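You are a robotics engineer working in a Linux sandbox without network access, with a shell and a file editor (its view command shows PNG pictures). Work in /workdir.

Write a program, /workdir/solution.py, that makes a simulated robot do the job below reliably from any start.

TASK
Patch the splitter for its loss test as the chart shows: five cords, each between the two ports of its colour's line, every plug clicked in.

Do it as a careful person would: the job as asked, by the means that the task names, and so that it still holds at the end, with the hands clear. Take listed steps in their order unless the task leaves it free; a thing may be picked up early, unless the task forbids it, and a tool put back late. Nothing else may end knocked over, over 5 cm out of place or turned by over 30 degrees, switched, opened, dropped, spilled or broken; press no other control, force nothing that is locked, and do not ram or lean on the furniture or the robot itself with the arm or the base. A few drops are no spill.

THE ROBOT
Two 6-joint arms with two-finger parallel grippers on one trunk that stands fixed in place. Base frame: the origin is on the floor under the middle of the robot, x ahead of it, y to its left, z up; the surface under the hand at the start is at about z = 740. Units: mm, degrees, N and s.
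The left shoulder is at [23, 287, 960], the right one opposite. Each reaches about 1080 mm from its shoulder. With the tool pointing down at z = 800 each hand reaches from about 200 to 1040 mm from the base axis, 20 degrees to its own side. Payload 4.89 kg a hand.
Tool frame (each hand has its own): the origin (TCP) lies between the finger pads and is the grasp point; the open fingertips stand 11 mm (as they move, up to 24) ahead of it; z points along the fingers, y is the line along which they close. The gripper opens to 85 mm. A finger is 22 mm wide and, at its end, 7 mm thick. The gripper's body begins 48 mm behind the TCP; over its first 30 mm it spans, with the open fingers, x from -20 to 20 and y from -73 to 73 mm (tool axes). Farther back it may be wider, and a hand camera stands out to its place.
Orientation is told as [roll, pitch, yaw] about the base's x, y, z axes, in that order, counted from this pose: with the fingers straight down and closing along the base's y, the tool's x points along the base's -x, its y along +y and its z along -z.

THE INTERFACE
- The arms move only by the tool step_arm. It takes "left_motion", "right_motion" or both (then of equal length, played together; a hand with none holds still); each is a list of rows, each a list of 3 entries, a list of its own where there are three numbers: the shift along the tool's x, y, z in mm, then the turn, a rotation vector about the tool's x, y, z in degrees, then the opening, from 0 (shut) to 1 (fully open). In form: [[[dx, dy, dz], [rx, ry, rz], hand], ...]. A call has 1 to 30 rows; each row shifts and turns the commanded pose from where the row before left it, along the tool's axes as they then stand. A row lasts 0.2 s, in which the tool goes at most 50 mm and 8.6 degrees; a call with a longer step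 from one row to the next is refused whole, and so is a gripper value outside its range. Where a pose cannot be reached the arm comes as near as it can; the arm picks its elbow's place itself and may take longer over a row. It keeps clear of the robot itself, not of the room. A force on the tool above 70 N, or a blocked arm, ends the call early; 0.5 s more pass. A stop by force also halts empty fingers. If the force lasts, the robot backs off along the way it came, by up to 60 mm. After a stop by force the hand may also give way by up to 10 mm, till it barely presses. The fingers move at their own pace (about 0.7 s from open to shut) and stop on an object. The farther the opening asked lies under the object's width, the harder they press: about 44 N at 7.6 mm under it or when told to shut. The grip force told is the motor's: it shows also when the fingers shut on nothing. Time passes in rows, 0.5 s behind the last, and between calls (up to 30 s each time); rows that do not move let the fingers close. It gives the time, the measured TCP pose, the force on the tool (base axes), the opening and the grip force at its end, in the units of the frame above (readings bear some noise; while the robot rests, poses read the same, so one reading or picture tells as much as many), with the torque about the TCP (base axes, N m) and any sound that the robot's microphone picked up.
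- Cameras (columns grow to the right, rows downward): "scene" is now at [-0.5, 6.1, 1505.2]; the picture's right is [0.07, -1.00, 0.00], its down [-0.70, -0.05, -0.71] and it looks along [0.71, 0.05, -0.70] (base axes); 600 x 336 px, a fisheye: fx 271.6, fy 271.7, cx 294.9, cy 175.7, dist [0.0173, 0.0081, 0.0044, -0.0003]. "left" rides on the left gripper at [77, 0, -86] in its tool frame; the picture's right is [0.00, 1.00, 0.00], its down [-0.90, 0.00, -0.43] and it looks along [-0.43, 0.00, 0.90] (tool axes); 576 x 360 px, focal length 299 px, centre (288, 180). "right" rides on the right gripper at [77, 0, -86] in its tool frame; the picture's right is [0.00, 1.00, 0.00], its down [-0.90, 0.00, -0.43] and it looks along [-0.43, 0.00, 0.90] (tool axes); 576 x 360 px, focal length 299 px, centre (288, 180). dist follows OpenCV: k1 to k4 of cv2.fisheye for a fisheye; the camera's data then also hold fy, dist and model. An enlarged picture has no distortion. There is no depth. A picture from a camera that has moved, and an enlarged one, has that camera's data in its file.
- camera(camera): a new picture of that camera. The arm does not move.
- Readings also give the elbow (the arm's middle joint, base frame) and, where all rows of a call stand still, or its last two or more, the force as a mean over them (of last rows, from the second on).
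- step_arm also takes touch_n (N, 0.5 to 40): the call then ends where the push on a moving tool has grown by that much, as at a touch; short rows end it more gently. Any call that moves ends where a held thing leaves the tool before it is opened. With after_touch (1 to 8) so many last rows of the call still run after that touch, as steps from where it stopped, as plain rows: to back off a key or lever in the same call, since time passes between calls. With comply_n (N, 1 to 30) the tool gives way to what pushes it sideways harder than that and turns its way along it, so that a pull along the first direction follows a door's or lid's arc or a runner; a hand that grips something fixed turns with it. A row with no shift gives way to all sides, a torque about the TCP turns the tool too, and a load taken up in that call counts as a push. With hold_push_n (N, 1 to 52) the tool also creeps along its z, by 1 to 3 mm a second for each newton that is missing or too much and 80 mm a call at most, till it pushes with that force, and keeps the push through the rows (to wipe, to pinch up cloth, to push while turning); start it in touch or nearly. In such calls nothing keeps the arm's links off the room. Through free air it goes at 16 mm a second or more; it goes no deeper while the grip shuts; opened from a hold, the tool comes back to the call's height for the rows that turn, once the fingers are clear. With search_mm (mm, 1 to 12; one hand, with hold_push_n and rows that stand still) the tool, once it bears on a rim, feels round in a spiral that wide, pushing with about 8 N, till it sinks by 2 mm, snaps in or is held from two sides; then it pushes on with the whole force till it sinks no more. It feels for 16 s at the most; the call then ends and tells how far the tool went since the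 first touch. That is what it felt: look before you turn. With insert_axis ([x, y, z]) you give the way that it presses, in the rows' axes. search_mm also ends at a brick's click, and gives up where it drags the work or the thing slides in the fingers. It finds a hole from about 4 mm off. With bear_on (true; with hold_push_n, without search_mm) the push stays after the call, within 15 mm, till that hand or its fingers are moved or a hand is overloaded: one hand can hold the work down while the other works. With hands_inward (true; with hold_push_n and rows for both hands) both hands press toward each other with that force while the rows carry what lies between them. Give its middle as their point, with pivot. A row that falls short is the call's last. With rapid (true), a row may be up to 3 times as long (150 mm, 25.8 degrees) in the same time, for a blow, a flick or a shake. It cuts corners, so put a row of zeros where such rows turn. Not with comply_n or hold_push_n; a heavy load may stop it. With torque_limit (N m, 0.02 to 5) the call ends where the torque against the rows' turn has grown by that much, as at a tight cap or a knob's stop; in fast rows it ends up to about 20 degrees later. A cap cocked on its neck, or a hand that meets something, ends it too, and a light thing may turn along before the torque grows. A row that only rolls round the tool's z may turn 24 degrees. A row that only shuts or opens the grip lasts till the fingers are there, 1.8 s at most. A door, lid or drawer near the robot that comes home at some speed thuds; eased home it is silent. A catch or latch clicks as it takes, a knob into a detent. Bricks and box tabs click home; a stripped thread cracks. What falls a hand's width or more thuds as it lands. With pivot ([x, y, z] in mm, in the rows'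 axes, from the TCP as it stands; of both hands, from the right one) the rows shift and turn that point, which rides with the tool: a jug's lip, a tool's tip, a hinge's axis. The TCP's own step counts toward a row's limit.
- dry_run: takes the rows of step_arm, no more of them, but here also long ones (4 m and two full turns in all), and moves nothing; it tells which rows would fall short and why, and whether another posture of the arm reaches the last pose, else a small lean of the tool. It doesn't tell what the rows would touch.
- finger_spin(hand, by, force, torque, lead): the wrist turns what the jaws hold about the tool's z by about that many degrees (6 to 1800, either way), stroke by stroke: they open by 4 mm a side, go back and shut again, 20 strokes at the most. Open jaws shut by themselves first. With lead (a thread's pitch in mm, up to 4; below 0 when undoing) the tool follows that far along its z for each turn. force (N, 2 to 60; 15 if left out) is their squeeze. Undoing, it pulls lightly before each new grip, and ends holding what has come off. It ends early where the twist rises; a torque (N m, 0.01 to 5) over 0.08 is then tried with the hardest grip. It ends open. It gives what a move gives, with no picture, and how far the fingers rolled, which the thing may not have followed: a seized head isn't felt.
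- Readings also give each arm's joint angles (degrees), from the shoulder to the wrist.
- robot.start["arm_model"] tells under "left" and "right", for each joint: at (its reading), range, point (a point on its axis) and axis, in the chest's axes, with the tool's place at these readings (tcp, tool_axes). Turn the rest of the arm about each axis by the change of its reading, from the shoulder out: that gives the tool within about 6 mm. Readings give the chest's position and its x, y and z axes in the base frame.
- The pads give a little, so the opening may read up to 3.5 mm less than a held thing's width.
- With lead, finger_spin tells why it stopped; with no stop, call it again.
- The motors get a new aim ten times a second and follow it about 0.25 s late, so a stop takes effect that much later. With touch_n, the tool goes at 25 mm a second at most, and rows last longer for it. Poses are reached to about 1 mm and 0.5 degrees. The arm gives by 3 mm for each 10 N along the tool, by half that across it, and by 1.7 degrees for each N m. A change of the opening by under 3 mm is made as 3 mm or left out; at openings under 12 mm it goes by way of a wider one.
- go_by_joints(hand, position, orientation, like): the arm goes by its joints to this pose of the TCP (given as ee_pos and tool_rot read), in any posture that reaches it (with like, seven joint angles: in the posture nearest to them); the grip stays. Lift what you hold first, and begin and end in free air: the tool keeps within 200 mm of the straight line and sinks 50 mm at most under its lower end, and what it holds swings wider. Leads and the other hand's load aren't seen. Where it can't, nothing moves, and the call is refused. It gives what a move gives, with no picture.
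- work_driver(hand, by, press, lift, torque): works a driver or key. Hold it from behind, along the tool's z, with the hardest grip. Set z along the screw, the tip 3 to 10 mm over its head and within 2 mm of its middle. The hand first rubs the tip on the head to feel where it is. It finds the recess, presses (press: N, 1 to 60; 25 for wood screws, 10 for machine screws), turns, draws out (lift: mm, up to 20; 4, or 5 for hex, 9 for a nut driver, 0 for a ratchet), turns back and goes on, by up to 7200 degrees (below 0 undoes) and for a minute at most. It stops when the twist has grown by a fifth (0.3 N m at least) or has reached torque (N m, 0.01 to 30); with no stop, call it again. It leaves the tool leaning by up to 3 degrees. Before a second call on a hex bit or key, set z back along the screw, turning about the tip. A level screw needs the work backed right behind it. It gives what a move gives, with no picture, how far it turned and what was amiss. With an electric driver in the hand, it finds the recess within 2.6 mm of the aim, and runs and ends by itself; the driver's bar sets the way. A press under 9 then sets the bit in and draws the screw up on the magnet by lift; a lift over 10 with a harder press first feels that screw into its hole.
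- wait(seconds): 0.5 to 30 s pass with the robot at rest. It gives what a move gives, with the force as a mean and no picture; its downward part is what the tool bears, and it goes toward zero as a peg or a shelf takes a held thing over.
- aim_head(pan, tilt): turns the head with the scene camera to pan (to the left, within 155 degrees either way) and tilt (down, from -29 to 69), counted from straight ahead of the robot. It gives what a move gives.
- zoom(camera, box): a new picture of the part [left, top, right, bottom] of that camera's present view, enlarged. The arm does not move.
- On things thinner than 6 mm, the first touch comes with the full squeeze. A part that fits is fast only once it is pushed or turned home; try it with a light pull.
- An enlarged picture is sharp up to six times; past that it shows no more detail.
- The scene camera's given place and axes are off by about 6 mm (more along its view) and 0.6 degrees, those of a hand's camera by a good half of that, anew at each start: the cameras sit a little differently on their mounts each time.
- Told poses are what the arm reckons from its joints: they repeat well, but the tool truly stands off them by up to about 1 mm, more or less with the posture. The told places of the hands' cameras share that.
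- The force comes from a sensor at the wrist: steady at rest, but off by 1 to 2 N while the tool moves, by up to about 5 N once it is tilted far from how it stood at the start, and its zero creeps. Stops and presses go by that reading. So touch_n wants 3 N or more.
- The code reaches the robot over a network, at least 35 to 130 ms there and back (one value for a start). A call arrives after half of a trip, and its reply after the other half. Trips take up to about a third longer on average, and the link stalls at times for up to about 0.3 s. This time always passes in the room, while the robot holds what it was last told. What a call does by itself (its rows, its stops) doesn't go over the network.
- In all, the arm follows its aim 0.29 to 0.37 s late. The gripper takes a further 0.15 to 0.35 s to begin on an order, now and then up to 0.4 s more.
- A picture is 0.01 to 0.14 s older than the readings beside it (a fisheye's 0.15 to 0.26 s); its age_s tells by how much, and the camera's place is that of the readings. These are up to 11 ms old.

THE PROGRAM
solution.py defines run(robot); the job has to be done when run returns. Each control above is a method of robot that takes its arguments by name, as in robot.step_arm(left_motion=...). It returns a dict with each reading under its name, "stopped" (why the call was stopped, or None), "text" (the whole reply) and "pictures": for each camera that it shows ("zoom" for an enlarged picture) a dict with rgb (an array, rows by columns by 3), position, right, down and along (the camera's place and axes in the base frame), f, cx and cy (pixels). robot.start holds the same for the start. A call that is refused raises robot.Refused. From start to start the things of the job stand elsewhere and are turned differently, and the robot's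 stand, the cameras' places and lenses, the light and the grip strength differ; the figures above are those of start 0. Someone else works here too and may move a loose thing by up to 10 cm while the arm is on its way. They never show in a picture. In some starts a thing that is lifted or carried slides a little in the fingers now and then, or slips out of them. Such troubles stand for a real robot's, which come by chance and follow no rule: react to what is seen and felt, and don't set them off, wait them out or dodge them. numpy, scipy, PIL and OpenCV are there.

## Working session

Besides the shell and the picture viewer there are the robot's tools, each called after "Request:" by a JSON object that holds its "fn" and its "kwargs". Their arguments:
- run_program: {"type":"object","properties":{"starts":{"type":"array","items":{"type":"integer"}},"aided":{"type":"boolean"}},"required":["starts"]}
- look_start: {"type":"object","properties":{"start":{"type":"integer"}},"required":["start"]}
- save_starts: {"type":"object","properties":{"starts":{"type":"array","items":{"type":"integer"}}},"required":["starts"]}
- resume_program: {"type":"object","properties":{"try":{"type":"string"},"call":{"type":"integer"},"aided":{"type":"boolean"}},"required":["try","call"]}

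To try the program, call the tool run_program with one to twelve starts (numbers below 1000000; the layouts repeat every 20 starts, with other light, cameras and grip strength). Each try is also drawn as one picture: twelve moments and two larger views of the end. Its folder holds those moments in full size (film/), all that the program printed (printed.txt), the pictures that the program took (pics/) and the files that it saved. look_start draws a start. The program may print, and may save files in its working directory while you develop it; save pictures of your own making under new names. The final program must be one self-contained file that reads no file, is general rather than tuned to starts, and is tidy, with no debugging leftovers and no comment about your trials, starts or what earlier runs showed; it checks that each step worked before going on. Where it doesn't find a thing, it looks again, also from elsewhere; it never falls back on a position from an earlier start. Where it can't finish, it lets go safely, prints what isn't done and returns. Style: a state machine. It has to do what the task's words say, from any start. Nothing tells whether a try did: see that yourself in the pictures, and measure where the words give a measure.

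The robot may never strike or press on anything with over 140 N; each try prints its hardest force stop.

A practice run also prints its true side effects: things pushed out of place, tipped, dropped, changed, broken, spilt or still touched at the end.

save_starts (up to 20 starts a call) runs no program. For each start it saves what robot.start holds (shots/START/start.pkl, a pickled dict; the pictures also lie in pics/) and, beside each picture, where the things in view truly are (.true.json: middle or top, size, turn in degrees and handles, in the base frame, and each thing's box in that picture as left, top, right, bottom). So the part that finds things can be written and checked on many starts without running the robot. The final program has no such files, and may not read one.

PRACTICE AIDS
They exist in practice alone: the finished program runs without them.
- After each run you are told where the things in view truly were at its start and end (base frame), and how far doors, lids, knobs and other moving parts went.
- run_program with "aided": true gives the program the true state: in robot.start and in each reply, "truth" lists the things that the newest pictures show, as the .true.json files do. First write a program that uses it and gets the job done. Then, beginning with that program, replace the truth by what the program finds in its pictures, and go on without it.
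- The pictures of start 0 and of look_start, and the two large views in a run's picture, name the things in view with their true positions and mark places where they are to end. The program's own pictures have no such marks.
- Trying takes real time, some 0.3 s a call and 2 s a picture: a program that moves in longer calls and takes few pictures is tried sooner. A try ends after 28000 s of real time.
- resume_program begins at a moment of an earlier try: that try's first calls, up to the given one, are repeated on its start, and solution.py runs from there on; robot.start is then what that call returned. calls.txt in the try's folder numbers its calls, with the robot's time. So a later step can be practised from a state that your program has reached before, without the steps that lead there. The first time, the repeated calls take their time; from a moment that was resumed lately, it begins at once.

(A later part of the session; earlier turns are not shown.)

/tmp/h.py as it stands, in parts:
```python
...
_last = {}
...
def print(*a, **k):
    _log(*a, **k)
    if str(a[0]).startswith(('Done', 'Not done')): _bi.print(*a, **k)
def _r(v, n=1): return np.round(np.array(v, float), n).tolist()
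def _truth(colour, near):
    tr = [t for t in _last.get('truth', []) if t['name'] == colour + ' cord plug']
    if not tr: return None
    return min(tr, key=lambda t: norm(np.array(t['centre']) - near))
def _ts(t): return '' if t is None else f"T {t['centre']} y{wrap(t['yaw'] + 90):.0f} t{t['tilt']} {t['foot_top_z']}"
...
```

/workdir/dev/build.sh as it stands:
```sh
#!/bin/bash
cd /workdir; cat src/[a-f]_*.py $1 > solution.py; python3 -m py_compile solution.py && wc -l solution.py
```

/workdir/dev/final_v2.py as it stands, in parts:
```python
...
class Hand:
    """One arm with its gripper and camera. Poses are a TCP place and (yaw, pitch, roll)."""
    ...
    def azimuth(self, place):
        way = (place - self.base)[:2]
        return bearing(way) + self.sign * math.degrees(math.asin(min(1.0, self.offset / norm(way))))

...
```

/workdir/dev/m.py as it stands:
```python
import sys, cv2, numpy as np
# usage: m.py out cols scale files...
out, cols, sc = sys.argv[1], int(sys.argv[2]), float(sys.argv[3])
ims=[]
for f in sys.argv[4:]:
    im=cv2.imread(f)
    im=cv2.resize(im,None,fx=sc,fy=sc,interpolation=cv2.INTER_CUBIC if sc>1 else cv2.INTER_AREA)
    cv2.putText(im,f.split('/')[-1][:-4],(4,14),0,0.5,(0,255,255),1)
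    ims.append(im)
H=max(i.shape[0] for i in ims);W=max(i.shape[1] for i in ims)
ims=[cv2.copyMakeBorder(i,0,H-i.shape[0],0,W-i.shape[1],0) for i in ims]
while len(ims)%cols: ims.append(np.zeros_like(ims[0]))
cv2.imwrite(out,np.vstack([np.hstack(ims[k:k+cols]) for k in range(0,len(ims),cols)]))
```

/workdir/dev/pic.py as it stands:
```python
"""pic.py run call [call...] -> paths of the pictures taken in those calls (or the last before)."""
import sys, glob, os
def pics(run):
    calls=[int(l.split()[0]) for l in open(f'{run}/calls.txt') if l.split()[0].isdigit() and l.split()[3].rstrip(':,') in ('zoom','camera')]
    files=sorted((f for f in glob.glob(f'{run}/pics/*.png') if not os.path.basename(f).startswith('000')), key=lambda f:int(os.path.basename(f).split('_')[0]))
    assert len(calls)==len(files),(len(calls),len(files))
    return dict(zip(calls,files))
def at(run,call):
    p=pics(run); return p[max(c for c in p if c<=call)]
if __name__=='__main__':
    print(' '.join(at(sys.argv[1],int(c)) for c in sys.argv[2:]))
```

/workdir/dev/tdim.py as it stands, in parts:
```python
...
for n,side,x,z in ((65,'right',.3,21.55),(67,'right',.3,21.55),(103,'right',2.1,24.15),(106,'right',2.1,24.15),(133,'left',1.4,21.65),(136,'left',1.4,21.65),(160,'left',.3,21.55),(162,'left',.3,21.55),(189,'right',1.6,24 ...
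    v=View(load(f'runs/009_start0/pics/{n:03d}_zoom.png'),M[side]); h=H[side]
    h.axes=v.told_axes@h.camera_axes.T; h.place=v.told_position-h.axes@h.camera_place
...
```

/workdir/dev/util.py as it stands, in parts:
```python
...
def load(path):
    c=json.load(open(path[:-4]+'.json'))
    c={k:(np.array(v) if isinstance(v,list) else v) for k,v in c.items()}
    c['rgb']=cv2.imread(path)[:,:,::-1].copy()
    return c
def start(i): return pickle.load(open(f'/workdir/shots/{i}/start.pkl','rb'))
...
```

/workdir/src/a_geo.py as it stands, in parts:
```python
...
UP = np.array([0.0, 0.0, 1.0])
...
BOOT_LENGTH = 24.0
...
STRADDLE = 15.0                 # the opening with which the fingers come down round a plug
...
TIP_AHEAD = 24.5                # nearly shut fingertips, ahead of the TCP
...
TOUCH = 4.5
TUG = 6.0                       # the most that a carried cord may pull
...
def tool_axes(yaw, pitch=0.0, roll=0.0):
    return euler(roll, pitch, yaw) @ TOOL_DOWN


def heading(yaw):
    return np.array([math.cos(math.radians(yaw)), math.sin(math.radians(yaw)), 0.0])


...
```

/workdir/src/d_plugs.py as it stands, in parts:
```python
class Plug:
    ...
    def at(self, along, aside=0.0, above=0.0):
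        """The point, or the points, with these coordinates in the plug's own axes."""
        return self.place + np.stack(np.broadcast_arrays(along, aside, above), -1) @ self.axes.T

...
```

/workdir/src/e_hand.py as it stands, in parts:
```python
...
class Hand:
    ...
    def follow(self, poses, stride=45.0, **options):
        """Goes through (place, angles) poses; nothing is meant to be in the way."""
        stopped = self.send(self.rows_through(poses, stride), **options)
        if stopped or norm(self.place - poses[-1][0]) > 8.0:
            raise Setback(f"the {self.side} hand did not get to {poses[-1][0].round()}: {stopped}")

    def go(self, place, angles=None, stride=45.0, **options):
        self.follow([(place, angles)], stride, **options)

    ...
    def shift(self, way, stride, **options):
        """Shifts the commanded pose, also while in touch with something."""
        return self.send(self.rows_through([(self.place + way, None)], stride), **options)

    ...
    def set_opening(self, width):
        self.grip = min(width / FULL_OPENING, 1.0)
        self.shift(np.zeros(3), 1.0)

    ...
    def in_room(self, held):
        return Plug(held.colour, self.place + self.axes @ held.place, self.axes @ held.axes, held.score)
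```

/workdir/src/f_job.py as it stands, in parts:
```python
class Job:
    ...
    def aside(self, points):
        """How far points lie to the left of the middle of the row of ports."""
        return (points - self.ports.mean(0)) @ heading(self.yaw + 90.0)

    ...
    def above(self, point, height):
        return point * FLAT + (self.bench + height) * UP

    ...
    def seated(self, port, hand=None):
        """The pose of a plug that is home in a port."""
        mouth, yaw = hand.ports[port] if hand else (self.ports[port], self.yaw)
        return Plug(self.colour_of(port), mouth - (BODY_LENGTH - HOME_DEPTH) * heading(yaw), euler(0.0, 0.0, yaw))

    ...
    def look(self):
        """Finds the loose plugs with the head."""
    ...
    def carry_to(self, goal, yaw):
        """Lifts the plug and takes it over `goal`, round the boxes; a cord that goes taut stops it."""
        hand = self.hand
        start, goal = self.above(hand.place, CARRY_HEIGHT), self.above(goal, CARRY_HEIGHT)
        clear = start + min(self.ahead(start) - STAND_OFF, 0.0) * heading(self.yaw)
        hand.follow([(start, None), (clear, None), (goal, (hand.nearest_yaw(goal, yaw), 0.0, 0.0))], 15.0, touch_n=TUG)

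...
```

Request:
{"fn": "run_program", "kwargs": {"starts": [154,158], "aided": true}}

```text
start 154: the program ran to its end; ended at 108 s after 57 calls; force stops 0; side effects: none; picture: runs/032_start154/film.png
truly, at the start (base frame, mm): yellow test cord middle [657.0, 78.0, 742.0]; yellow cord plug middle [730.0, 173.0, 744.0], turned -53.0 degrees; yellow cord plug middle [763.0, 131.0, 744.0], turned -52.0 degrees; blue test cord middle [614.0, -30.0, 742.0]; blue cord plug middle [733.0, -24.0, 744.0], turned -100.0 degrees; blue cord plug middle [724.0, -75.0, 744.0], turned -100.0 degrees; orange test cord middle [635.0, 266.0, 742.0]; orange cord plug middle [743.0, 307.0, 744.0], turned -82.0 degrees; orange cord plug middle [751.0, 256.0, 744.0], turned -82.0 degrees; green test cord middle [581.0, -143.0, 742.0]; green cord plug middle [692.0, -110.0, 744.0], turned -86.0 degrees; green cord plug middle [696.0, -161.0, 744.0], turned -86.0 degrees; brown test cord middle [652.0, 64.0, 744.0]; brown cord plug middle [767.0, 92.0, 744.0], turned -90.0 degrees; brown cord plug middle [764.0, 39.0, 744.0], turned -89.0 degrees
truly, at the end (base frame, mm): yellow test cord middle [657.0, 78.0, 742.0]; yellow cord plug middle [730.0, 173.0, 744.0], turned -53.0 degrees; blue test cord middle [614.0, -30.0, 742.0]; blue cord plug middle [733.0, -24.0, 744.0], turned -100.0 degrees; blue cord plug middle [724.0, -75.0, 744.0], turned -100.0 degrees; orange test cord middle [635.0, 266.0, 742.0]; orange cord plug middle [743.0, 307.0, 744.0], turned -82.0 degrees; orange cord plug middle [751.0, 256.0, 744.0], turned -82.0 degrees; green test cord middle [581.0, -143.0, 742.0]; green cord plug middle [692.0, -110.0, 744.0], turned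 -86.0 degrees; green cord plug middle [696.0, -161.0, 744.0], turned -86.0 degrees; brown test cord middle [652.0, 64.0, 744.0]; brown cord plug middle [767.0, 92.0, 744.0], turned -90.0 degrees; brown cord plug middle [764.0, 39.0, 744.0], turned -89.0 degrees; teal sample bobbin middle [680.0, -525.0, 758.0], turned 180.0 degrees; white sample bobbin middle [680.0, -605.0, 758.0], turned 180.0 degrees
Not done: yellow plug into LASER, yellow plug into IN, blue plug into 1, orange plug into 2, green plug into 3, brown plug into 4, blue plug into A, orange plug into B, green plug into C, brown plug into D

start 158: the program ran to its end; ended at 102 s after 57 calls; force stops 0; side effects: none; picture: runs/032_start158/film.png
truly, at the start (base frame, mm): yellow test cord middle [589.0, 78.0, 742.0]; yellow cord plug middle [708.0, 69.0, 744.0], turned -107.0 degrees; yellow cord plug middle [692.0, 19.0, 744.0], turned -107.0 degrees; blue test cord middle [535.0, -54.0, 742.0]; blue cord plug middle [654.0, -66.0, 744.0], turned -108.0 degrees; blue cord plug middle [637.0, -116.0, 744.0], turned -108.0 degrees; orange test cord middle [643.0, 189.0, 742.0]; orange cord plug middle [746.0, 243.0, 744.0], turned -75.0 degrees; orange cord plug middle [759.0, 193.0, 744.0], turned -75.0 degrees; green test cord middle [599.0, -318.0, 742.0]; green cord plug middle [682.0, -237.0, 744.0], turned -58.0 degrees; green cord plug middle [709.0, -281.0, 744.0], turned -58.0 degrees; brown test cord middle [627.0, -47.0, 742.0]; brown cord plug middle [740.0, -26.0, 744.0], turned -92.0 degrees; brown cord plug middle [738.0, -78.0, 744.0], turned -92.0 degrees; teal sample bobbin middle [630.0, -625.0, 758.0], turned 180.0 degrees
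truly, at the end (base frame, mm): yellow test cord middle [589.0, 78.0, 742.0]; yellow cord plug middle [708.0, 69.0, 744.0], turned -107.0 degrees; yellow cord plug middle [692.0, 19.0, 744.0], turned -107.0 degrees; blue test cord middle [535.0, -54.0, 742.0]; blue cord plug middle [654.0, -66.0, 744.0], turned -108.0 degrees; blue cord plug middle [637.0, -116.0, 744.0], turned -108.0 degrees; orange test cord middle [643.0, 189.0, 742.0]; orange cord plug middle [746.0, 243.0, 744.0], turned -75.0 degrees; orange cord plug middle [759.0, 193.0, 744.0], turned -75.0 degrees; green test cord middle [599.0, -318.0, 742.0]; green cord plug middle [682.0, -237.0, 744.0], turned -58.0 degrees; green cord plug middle [709.0, -281.0, 744.0], turned -58.0 degrees; brown test cord middle [627.0, -47.0, 742.0]; brown cord plug middle [740.0, -26.0, 744.0], turned -92.0 degrees; brown cord plug middle [738.0, -78.0, 744.0], turned -92.0 degrees; folded blue t-shirt middle [556.0, 659.0, 788.0], turned -90.0 degrees
Not done: yellow plug into LASER, yellow plug into IN, blue plug into 1, orange plug into 2, green plug into 3, brown plug into 4, blue plug into A, orange plug into B, green plug into C, brown plug into D
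```

```bash
cd /workdir && ls runs/032_start154/*.pkl && cat dev/hook.py > /tmp/h.py && cat >> /tmp/h.py <<'E'
_RESUME='/workdir/runs/032_start154/state_0057.pkl'; _BASE=453
_VARS=[(60,60,'z'),(-60,-60,'z'),(90,60,'z'),(-90,-60,'z'),(60,60,'x'),(-60,-60,'x'),(90,60,'x'),(-90,-60,'x')]
def _PREP(job):
    job.hand = job.hands[1]; job.done={9,5,8,7,3}; job.clicked = set(job.done); job.parked={'blue','green'}
    n=[0]
    def rolled():
        hand=job.hand
        over,roll,out=_VARS[n[0]]; n[0]+=1; job.idle_rounds=0; job.tried=[]
        op=hand.opening
        tail = job.seated(8).at(-BOOT_LENGTH)
        spot = job.spot(200.0, job.aside(tail)+235.0); yaw=job.yaw+90
        job.carry_to(spot, yaw)
        yaw=hand.angles[0]
        def pose(r,h):
            a=np.array([yaw,0.0,r]); return job.above(spot,h)-tool_axes(*a)[:,2]*TIP_AHEAD, a
        hand.follow([pose(over*k/3,90.0) for k in (1,2,3)]+[pose(roll,60.0),pose(roll,26.0)],15.0,touch_n=2*TUG)
        st=hand.shift(-10.0*UP,2.0,touch_n=TOUCH)
        print('  ROLL',over,roll,out,'op',op,'tip h',_r(hand.place[2]+TIP_AHEAD*hand.axes[2,2]-hand.bench),_r(hand.angles),st, _r(hand.reply[hand.side+'_joint angles'],0))
        hand.look(hand.in_room(job.held).at(0.0),2.0); print('   held',_ts(_truth('green',hand.place)))
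        hand.set_opening(STRADDLE)
        hand.look(hand.in_room(job.held).at(0.0),2.0); print('   open',_ts(_truth('green',hand.place)))
        hand.shift(-25.0*hand.axes[:,2] if out=='z' else 45.0*heading(yaw),25.0)
        hand.look(hand.in_room(job.held).at(0.0),2.0); print('   away',_last['n'],_ts(_truth('green',hand.place)))
        hand.go(job.above(hand.place,140.0)); hand.go(hand.place,(yaw,0,0))
        return job.look if n[0]<len(_VARS) else None
    g=job.grasp
    def grasp():
        job.errand=job.lay_aside
        g(); return rolled
    job.grasp=grasp
E
dev/build.sh /tmp/h.py; cp /tmp/h.py dev/exp_roll.py
```

```text
runs/032_start154/start.pkl
runs/032_start154/state_0057.pkl
1761 solution.py
```

Request:
{"fn": "resume_program", "kwargs": {"try": "031_start154", "call": 453, "aided": true}}

```text
start 154: the program ran to its end; ended at 1495 s after 204 calls; force stops 0; side effects: none; picture: runs/033_start154/film.png
truly, at the start (base frame, mm): yellow test cord middle [657.0, 78.0, 742.0]; yellow cord plug middle [730.0, 173.0, 744.0], turned -53.0 degrees; yellow cord plug middle [763.0, 131.0, 744.0], turned -52.0 degrees; blue test cord middle [614.0, -30.0, 742.0]; blue cord plug middle [733.0, -24.0, 744.0], turned -100.0 degrees; blue cord plug middle [724.0, -75.0, 744.0], turned -100.0 degrees; orange test cord middle [635.0, 266.0, 742.0]; orange cord plug middle [743.0, 307.0, 744.0], turned -82.0 degrees; orange cord plug middle [751.0, 256.0, 744.0], turned -82.0 degrees; green test cord middle [581.0, -143.0, 742.0]; green cord plug middle [692.0, -110.0, 744.0], turned -86.0 degrees; green cord plug middle [696.0, -161.0, 744.0], turned -86.0 degrees; brown test cord middle [652.0, 64.0, 744.0]; brown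 cord plug middle [767.0, 92.0, 744.0], turned -90.0 degrees; brown cord plug middle [764.0, 39.0, 744.0], turned -89.0 degrees
truly, at the end (base frame, mm): yellow test cord middle [663.0, 53.0, 742.0]; yellow cord plug middle [733.0, 90.0, 746.0], turned 158.0 degrees; yellow cord plug middle [777.0, 120.0, 744.0], turned 120.0 degrees; blue test cord middle [704.0, -310.0, 743.0]; blue cord plug middle [626.0, -148.0, 744.0], turned 9.0 degrees; blue cord plug middle [877.0, -362.0, 747.0], turned -99.0 degrees; orange test cord middle [735.0, -64.0, 763.0]; orange cord plug middle [832.0, 42.0, 788.0], turned -90.0 degrees; orange cord plug middle [831.0, -164.0, 788.0], turned -90.0 degrees; green test cord middle [711.0, -76.0, 753.0]; green cord plug middle [646.0, 68.0, 749.0], turned -31.0 degrees; brown test cord middle [735.0, -125.0, 762.0]; brown cord plug middle [832.0, -22.0, 788.0], turned -90.0 degrees; brown cord plug middle [832.0, -228.0, 788.0], turned -90.0 degrees; folded blue t-shirt middle [606.0, 759.0, 788.0], turned -90.0 degrees; folded blue t-shirt middle [612.0, 760.0, 769.0], turned -89.0 degrees
Not done: yellow plug into LASER, yellow plug into IN, blue plug into 1, green plug into 3, blue plug into A
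```

```bash
cd /workdir && cp dev/final_v2.py solution.py; grep -v "^---\|^>>>" runs/033_start154/log.txt | cut -c1-190; ls runs/033_start154/pics | grep png | tr '\n' ' ' | sed 's/_zoom.png//g'
```

```text
  fit [636.7, 87.4, 744.6] y 166 dip 0 s 0.9 T [638.0, 89.0, 745.0] y165 t90 [740.0, 749.0] way 0.5 0.5
  grasp 466 tips 0.8 op 8.5 lay_aside
Setback: the left hand did not get to [668.  40. 778.]: None
  laid 475 [602.0, -48.0, 773.0]
  fit [596.9, -42.2, 745.2] y 104 dip 0 s 0.88 T [598.0, -44.0, 746.0] y100 t89 [740.0, 752.0] way 6.5 0.5
  grasp 494 tips 2.9 op 8.2 lay_aside
  ROLL -60 -60 z op 8.2 tip h 17.1 [90.1, -0.1, -60.0] None [39.0, 60.0, 0.0, 100.0, 213.0, 123.0, -68.0]
   held T [644.0, 35.0, 759.0] y89 t89 [752.0, 765.0]
   open T [652.0, 34.0, 747.0] y53 t87 [740.0, 754.0]
   away 502 T [652.0, 34.0, 747.0] y53 t87 [740.0, 754.0]
  fit [652.9, 34.0, 746.0] y 57 dip 4 s 0.82 T [652.0, 34.0, 747.0] y53 t87 [740.0, 754.0] way 0.5 0.5
  grasp 519 tips 3.3 op 8.2 lay_aside
Setback: the left hand did not get to [668.  40. 778.]: None
  laid 527 [603.0, -47.0, 774.0]
  fit [596.2, -40.1, 743.3] y 110 dip 2 s 0.88 T [597.0, -43.0, 747.0] y105 t88 [740.0, 754.0] way 0.5 0.5
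  grasp 545 tips 3.4 op 8.2 lay_aside
  ROLL -90 -60 z op 8.2 tip h 17.2 [89.9, 0.0, -60.2] None [39.0, 60.0, 0.0, 100.0, 213.0, 123.0, -68.0]
   held T [645.0, 39.0, 758.0] y88 t89 [752.0, 765.0]
   open T [650.0, 39.0, 749.0] y69 t88 [742.0, 756.0]
   away 553 T [650.0, 39.0, 749.0] y69 t88 [742.0, 756.0]
  fit [650.7, 39.6, 749.6] y 70 dip 2 s 0.91 T [650.0, 39.0, 749.0] y69 t88 [742.0, 756.0] way 0.5 0.5
  grasp 569 tips 3.5 op 12.2 lay_aside
Setback: the left hand did not get to [668.  40. 778.]: None
  laid 577 [603.0, -47.0, 768.0]
  fit [599.7, -42.7, 744.6] y 123 dip 6 s 0.89 T [601.0, -45.0, 747.0] y120 t85 [739.0, 755.0] way 0.5 0.5
  grasp 595 tips 3.3 op 9.2 lay_aside
  ROLL -60 -60 x op 9.2 tip h 17.0 [89.8, 0.1, -59.9] None [39.0, 59.0, 0.0, 100.0, 212.0, 123.0, -68.0]
   held T [644.0, 38.0, 758.0] y90 t87 [751.0, 766.0]
   open T [650.0, 40.0, 749.0] y78 t86 [742.0, 756.0]
   away 603 T [650.0, 40.0, 749.0] y78 t86 [742.0, 756.0]
  fit [650.6, 40.0, 750.3] y 77 dip 4 s 0.93 T [650.0, 40.0, 749.0] y78 t86 [742.0, 756.0] way 33.5 0.5
  grasp 622 tips 3.2 op 9.5 lay_aside
Setback: the left hand did not get to [668.  40. 778.]: None
  laid 630 [604.0, -49.0, 766.0]
  fit [598.9, -44.0, 744.8] y 124 dip 6 s 0.92 T [600.0, -46.0, 747.0] y125 t84 [739.0, 755.0] way 12.5 0.5
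  grasp 646 tips 1.0 op 9.2 lay_aside
  ROLL -90 -60 x op 9.2 tip h 16.6 [89.5, 0.0, -60.3] None [39.0, 60.0, 0.0, 99.0, 213.0, 124.0, -68.0]
   held T [642.0, 39.0, 759.0] y90 t87 [752.0, 767.0]
   open T [648.0, 41.0, 751.0] y79 t82 [741.0, 760.0]
   away 654 T [647.0, 68.0, 749.0] y59 t91 [743.0, 756.0]
Not done: yellow plug into LASER, yellow plug into IN, blue plug into 1, green plug into 3, blue plug into A
507_scene.png 508 509 510 512 515 534 535 536 538 540 553 555 557 562 563 564 566 568 587 588 589 592 594 606 608 610 614 615 616 618 620 639 640 641 643 645 657 659 661 666 667 668 670 672 693 694 695 697 699 710 712 714 
```

```bash
cd /workdir && P=runs/033_start154/pics; python dev/m.py /tmp/v.png 4 0.55 $P/540_zoom.png $P/553_zoom.png $P/555_zoom.png $P/568_zoom.png $P/594_zoom.png $P/606_zoom.png $P/608_zoom.png $P/620_zoom.png $P/645_zoom.png $P/657_zoom.png $P/659_zoom.png $P/672_zoom.png; python - <<'E'
import cv2
a=cv2.imread('/tmp/v.png'); f=cv2.imread('/workdir/runs/033_start154/film.png')[:600]
f=cv2.resize(f,(a.shape[1],int(600*a.shape[1]/f.shape[1])))
import numpy as np
cv2.imwrite('/tmp/v.png',np.vstack([a,f]))
E
```

```text
(no output)
```

View /tmp/v.png

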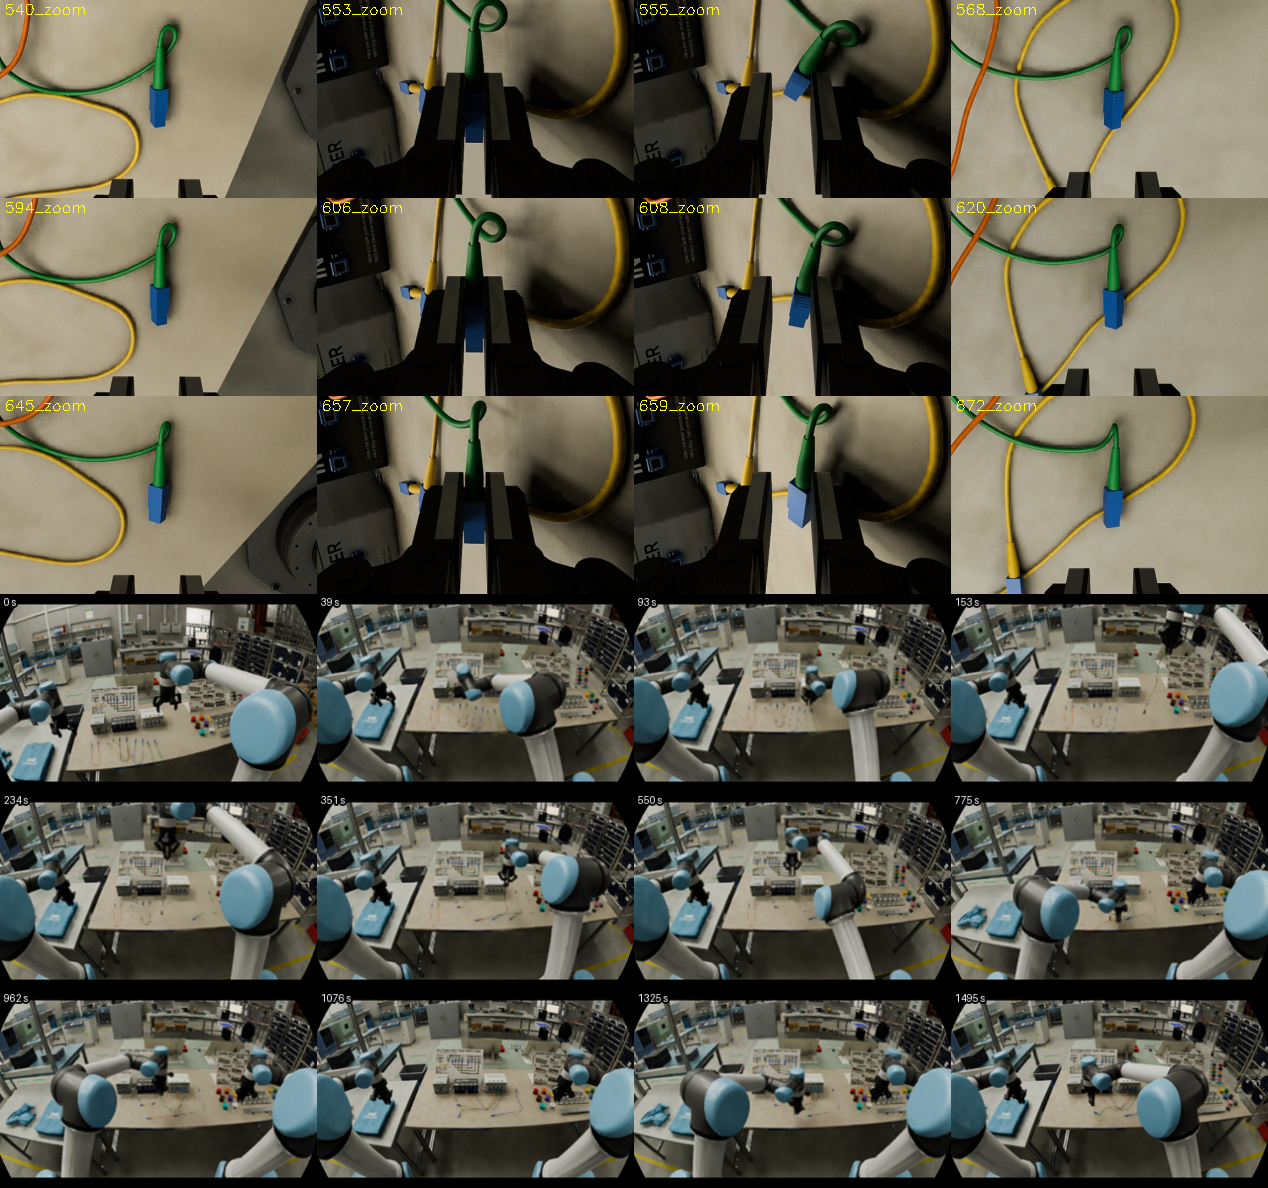

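```bash
cd /workdir && python - <<'E'
import pickle,numpy as np,types
import importlib.util
sp=importlib.util.spec_from_file_location('s','dev/final_v2.py'); s=importlib.util.module_from_spec(sp); sp.loader.exec_module(s)
r=types.SimpleNamespace(start=pickle.load(open('runs/032_start154/start.pkl','rb')))
for side in ('left','right'):
    h=s.Hand(r,side); print(side,h.base.round(),round(h.offset),round(h.cuff_length),round(h.tool_length),[round(h.azimuth(np.array(p))) for p in ([637,87,780],[600,-40,780],[450,100,780],[450,-100,780],[600,250,780])], r.start['arm_model'][side]['range'][-1])
E
python dev/pic.py runs/031_start158 $(awk '$4=="zoom"{print $1}' runs/031_start158/calls.txt | awk '$1>85 && $1<215') | sed 's/runs.031_start158.pics.//g;s/_zoom.png//g'
```

```text
left [ 60. 420. 960.] 134 100 242 [-18, -30, -24, -41, -4] [-175.0, 175.0]
right [  60. -420.  960.] 134 100 242 [31, 23, 41, 24, 42] [-175.0, 175.0]
108 109 112 114 140 141 142 145 147 156 165 183 193 195 199 201 203 223 225 228 230 232 234 235 236 238 240 247
```

```bash
cd /workdir && P=runs/031_start154/pics; Q=runs/031_start158/pics; python dev/m.py /tmp/v.png 4 0.55 $P/753_zoom.png $P/764_zoom.png $P/771_zoom.png $P/786_zoom.png $Q/147_zoom.png $Q/156_zoom.png $Q/165_zoom.png $Q/183_zoom.png
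```

```text
(no output)
```

View /tmp/v.png

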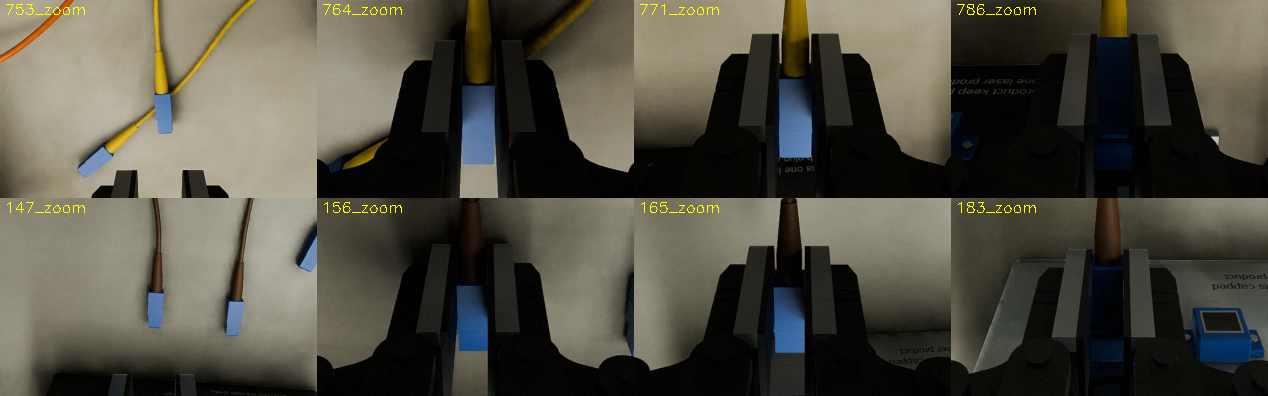

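```bash
cd /workdir && awk '$4=="zoom"{printf "%s ",$1}' runs/031_start158/calls.txt | cut -c1-220; cat dev/hook.py > /tmp/h.py && cat >> /tmp/h.py <<'E'
_RESUME='/workdir/runs/032_start158/state_0057.pkl'; _BASE=111
def _PREP(job):
    job.hand = job.hands[1]; job.parked={'green','blue'}
    job.release = lambda: None
    ph=job.press_home
    def press(d):
        job.hand.look(job.hand.place,2.0); t=_truth('brown',job.hand.place)
        print('  before',_ts(t),'est',_r(job.hand.in_room(job.held).at(2.0)),'mouth',_r(job.hand.ports[9][0]))
        o=ph(d)
        job.hand.look(job.hand.place,2.0); t=_truth('brown',job.hand.place)
        print('  after',_ts(t),'est',_r(job.hand.in_room(job.held).at(2.0)))
        return o
    job.press_home=press
    job.verify=lambda: None
E
dev/build.sh /tmp/h.py
```

```text
5 6 8 10 12 14 17 19 21 26 28 30 32 35 37 39 41 45 46 47 58 59 60 62 64 85 86 87 89 91 112 113 114 116 118 127 134 151 160 162 165 167 169 187 189 192 194 196 198 199 200 202 204 210 217 238 239 240 242 244 250 253 272 2
1745 solution.py
```

Request:
{"fn": "resume_program", "kwargs": {"try": "031_start158", "call": 111, "aided": true}}

```text
start 158: the program ran to its end; ended at 372 s after 38 calls; force stops 0; side effects: st brown cord b is still touched; picture: runs/034_start158/film.png
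truly, at the start (base frame, mm): yellow test cord middle [589.0, 78.0, 742.0]; yellow cord plug middle [708.0, 69.0, 744.0], turned -107.0 degrees; yellow cord plug middle [692.0, 19.0, 744.0], turned -107.0 degrees; blue test cord middle [535.0, -54.0, 742.0]; blue cord plug middle [654.0, -66.0, 744.0], turned -108.0 degrees; blue cord plug middle [637.0, -116.0, 744.0], turned -108.0 degrees; orange test cord middle [643.0, 189.0, 742.0]; orange cord plug middle [746.0, 243.0, 744.0], turned -75.0 degrees; orange cord plug middle [759.0, 193.0, 744.0], turned -75.0 degrees; green test cord middle [599.0, -318.0, 742.0]; green cord plug middle [682.0, -237.0, 744.0], turned -58.0 degrees; green cord plug middle [709.0, -281.0, 744.0], turned -58.0 degrees; brown test cord middle [627.0, -47.0, 742.0]; brown cord plug middle [740.0, -26.0, 744.0], turned -92.0 degrees; brown cord plug middle [738.0, -78.0, 744.0], turned -92.0 degrees; teal sample bobbin middle [630.0, -625.0, 758.0], turned 180.0 degrees
truly, at the end (base frame, mm): yellow test cord middle [589.0, 78.0, 742.0]; yellow cord plug middle [708.0, 69.0, 744.0], turned -107.0 degrees; yellow cord plug middle [692.0, 19.0, 744.0], turned -107.0 degrees; blue test cord middle [646.0, -414.0, 744.0]; blue cord plug middle [571.0, -260.0, 744.0], turned 3.0 degrees; blue cord plug middle [826.0, -461.0, 746.0], turned -100.0 degrees; orange test cord middle [643.0, 189.0, 742.0]; orange cord plug middle [746.0, 243.0, 744.0], turned -75.0 degrees; orange cord plug middle [759.0, 193.0, 744.0], turned -75.0 degrees; green test cord middle [657.0, -516.0, 743.0]; green cord plug middle [565.0, -370.0, 744.0], turned 28.0 degrees; brown test cord middle [621.0, -285.0, 750.0]; brown cord plug middle [561.0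, -124.0, 744.0], turned 7.0 degrees; brown cord plug middle [782.0, -328.0, 788.0], turned -90.0 degrees; folded blue t-shirt middle [556.0, 659.0, 788.0], turned -90.0 degrees; folded blue t-shirt middle [562.0, 660.0, 769.0], turned -89.0 degrees
Not done: yellow plug into LASER, yellow plug into IN, blue plug into 1, orange plug into 2, green plug into 3, brown plug into 4, blue plug into A, orange plug into B, green plug into C, brown plug into D
```

```bash
cd /workdir && cp dev/final_v2.py solution.py; cut -c1-200 runs/034_start158/log.txt; P=runs/034_start158/pics; Q=runs/031_start158/pics; R=runs/031_start131; set -- $(ls $P/*zoom.png); python dev/m.py /tmp/v.png 2 1.0 $6 $7 $Q/156_zoom.png $Q/165_zoom.png
```

```text
--- call 111 t None
>>> brown D right lay_out a 55 r 229 min 0.8
  fit [738.6, -77.1, 743.1] y 1 dip 0 s 0.91 T [738.0, -78.0, 744.0] y1 t90 [740.0, 748.0] way 0.5 0.5
  held 124 True [-0.3, -0.2, 22.0] p -0.1 T [1.2, -0.6, 20.9] t90
  grasp 124 tips 1.1 op 9.1 lay_out
  lane 124 r 239 -> 479
  held 131 True [-0.3, -0.2, 22.0] p -0.2 T [1.2, -0.6, 21.2] t90
  before T [767.0, -328.0, 788.0] y0 t90 [784.0, 792.0] est [768.2, -327.3, 786.6] mouth [795.7, -328.1, 787.2]
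  press 147 True 2.0/0 2.1/6 2.5/8 3.6/13 4.0/17 4.9/21 8.1/16* 9.4/20 9.7/24 9.7/4 off [-0.3, -0.7] F [-5.0, -0.0, -0.0]
  after T [782.0, -328.0, 788.0] y0 t90 [784.0, 792.0] est [783.4, -328.1, 786.6]
Not done: yellow plug into LASER, yellow plug into IN, blue plug into 1, orange plug into 2, green plug into 3, brown plug into 4, blue plug into A, orange plug into B, green plug into C, brown plug i
```

View /tmp/v.png

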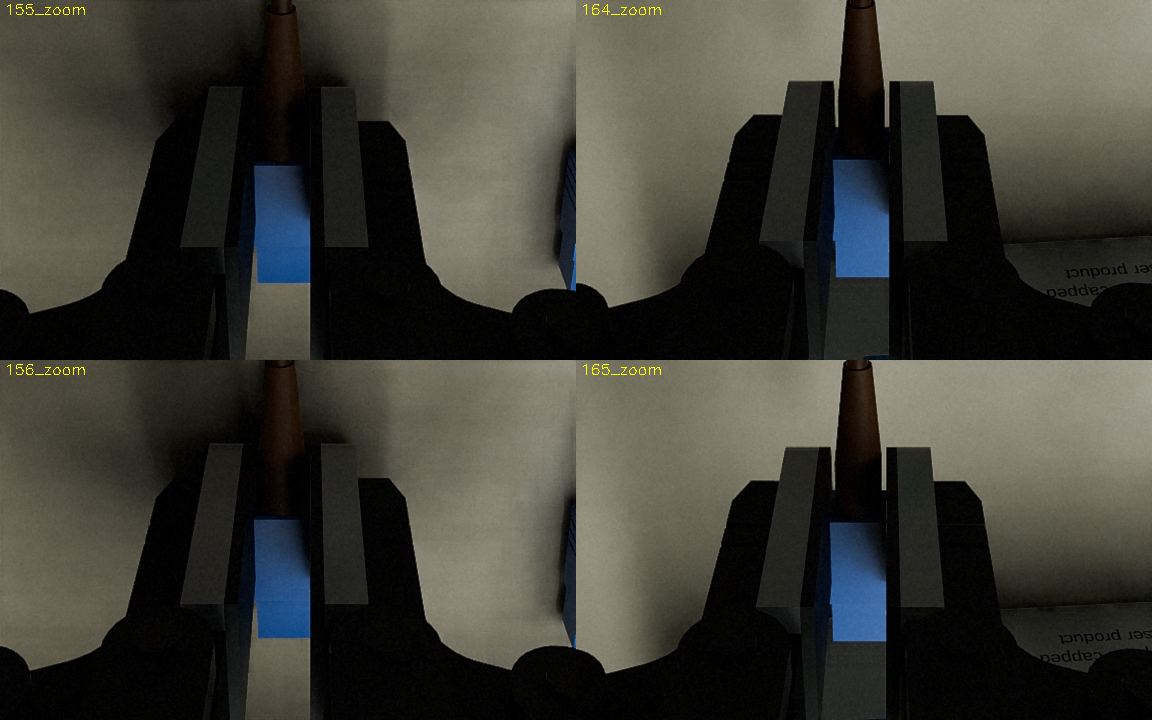

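```bash
cd /workdir && for f in runs/02[0-8]_*/log.txt runs/030_*/log.txt; do awk -v f=$f '/^>>>/{c=$2" "$3" "$4} /^  fit/{w=$NF; for(i=1;i<=NF;i++) if($i=="y"){y=$(i+1)}} /^  grasp/{ if ((w==0.5 && ($6<8.75||$6>10.1)) || p) {s=s" | "c" y"y" op"$6" "$7; p=(w==0.5 && ($6<8.75||$6>10.1))} } END{if(s) print substr(f,6,12) s}' $f; done | cut -c1-330
```

```text
020_start67/ | orange B right y54 op8.0 tip_over | orange B right y82 op8.0 tip_over | orange B right y35 op8.0 tip_over
021_start67/ | orange B right y54 op8.0 move_aside | orange B right y119 op9.2 move_aside | blue 1 right y119 op8.0 move_aside | blue 1 right y100 op9.2 carry
022_start53/ | orange B right y-24 op8.4 lay_aside | orange B right y-5 op9.6 lay_out | yellow LASER left y-90 op8.0 move_aside | yellow LASER left y-122 op8.0 move_aside | yellow LASER left y-103 op8.0 move_aside | yellow LASER left y-95 op7.2 move_aside
023_start87/ | blue A right y53 op2.4 lay_aside | brown D right y-22 op9.5 lay_out
028_start107 | blue A right y53 op2.1 lay_aside | brown D right y-22 op9.3 lay_out
028_start88/ | yellow LASER left y122 op15.1 None | yellow LASER left y120 op7.1 move_aside
030_start134 | orange 2 left y88 op8.5 move_aside | orange 2 left y123 op9.5 carry
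```

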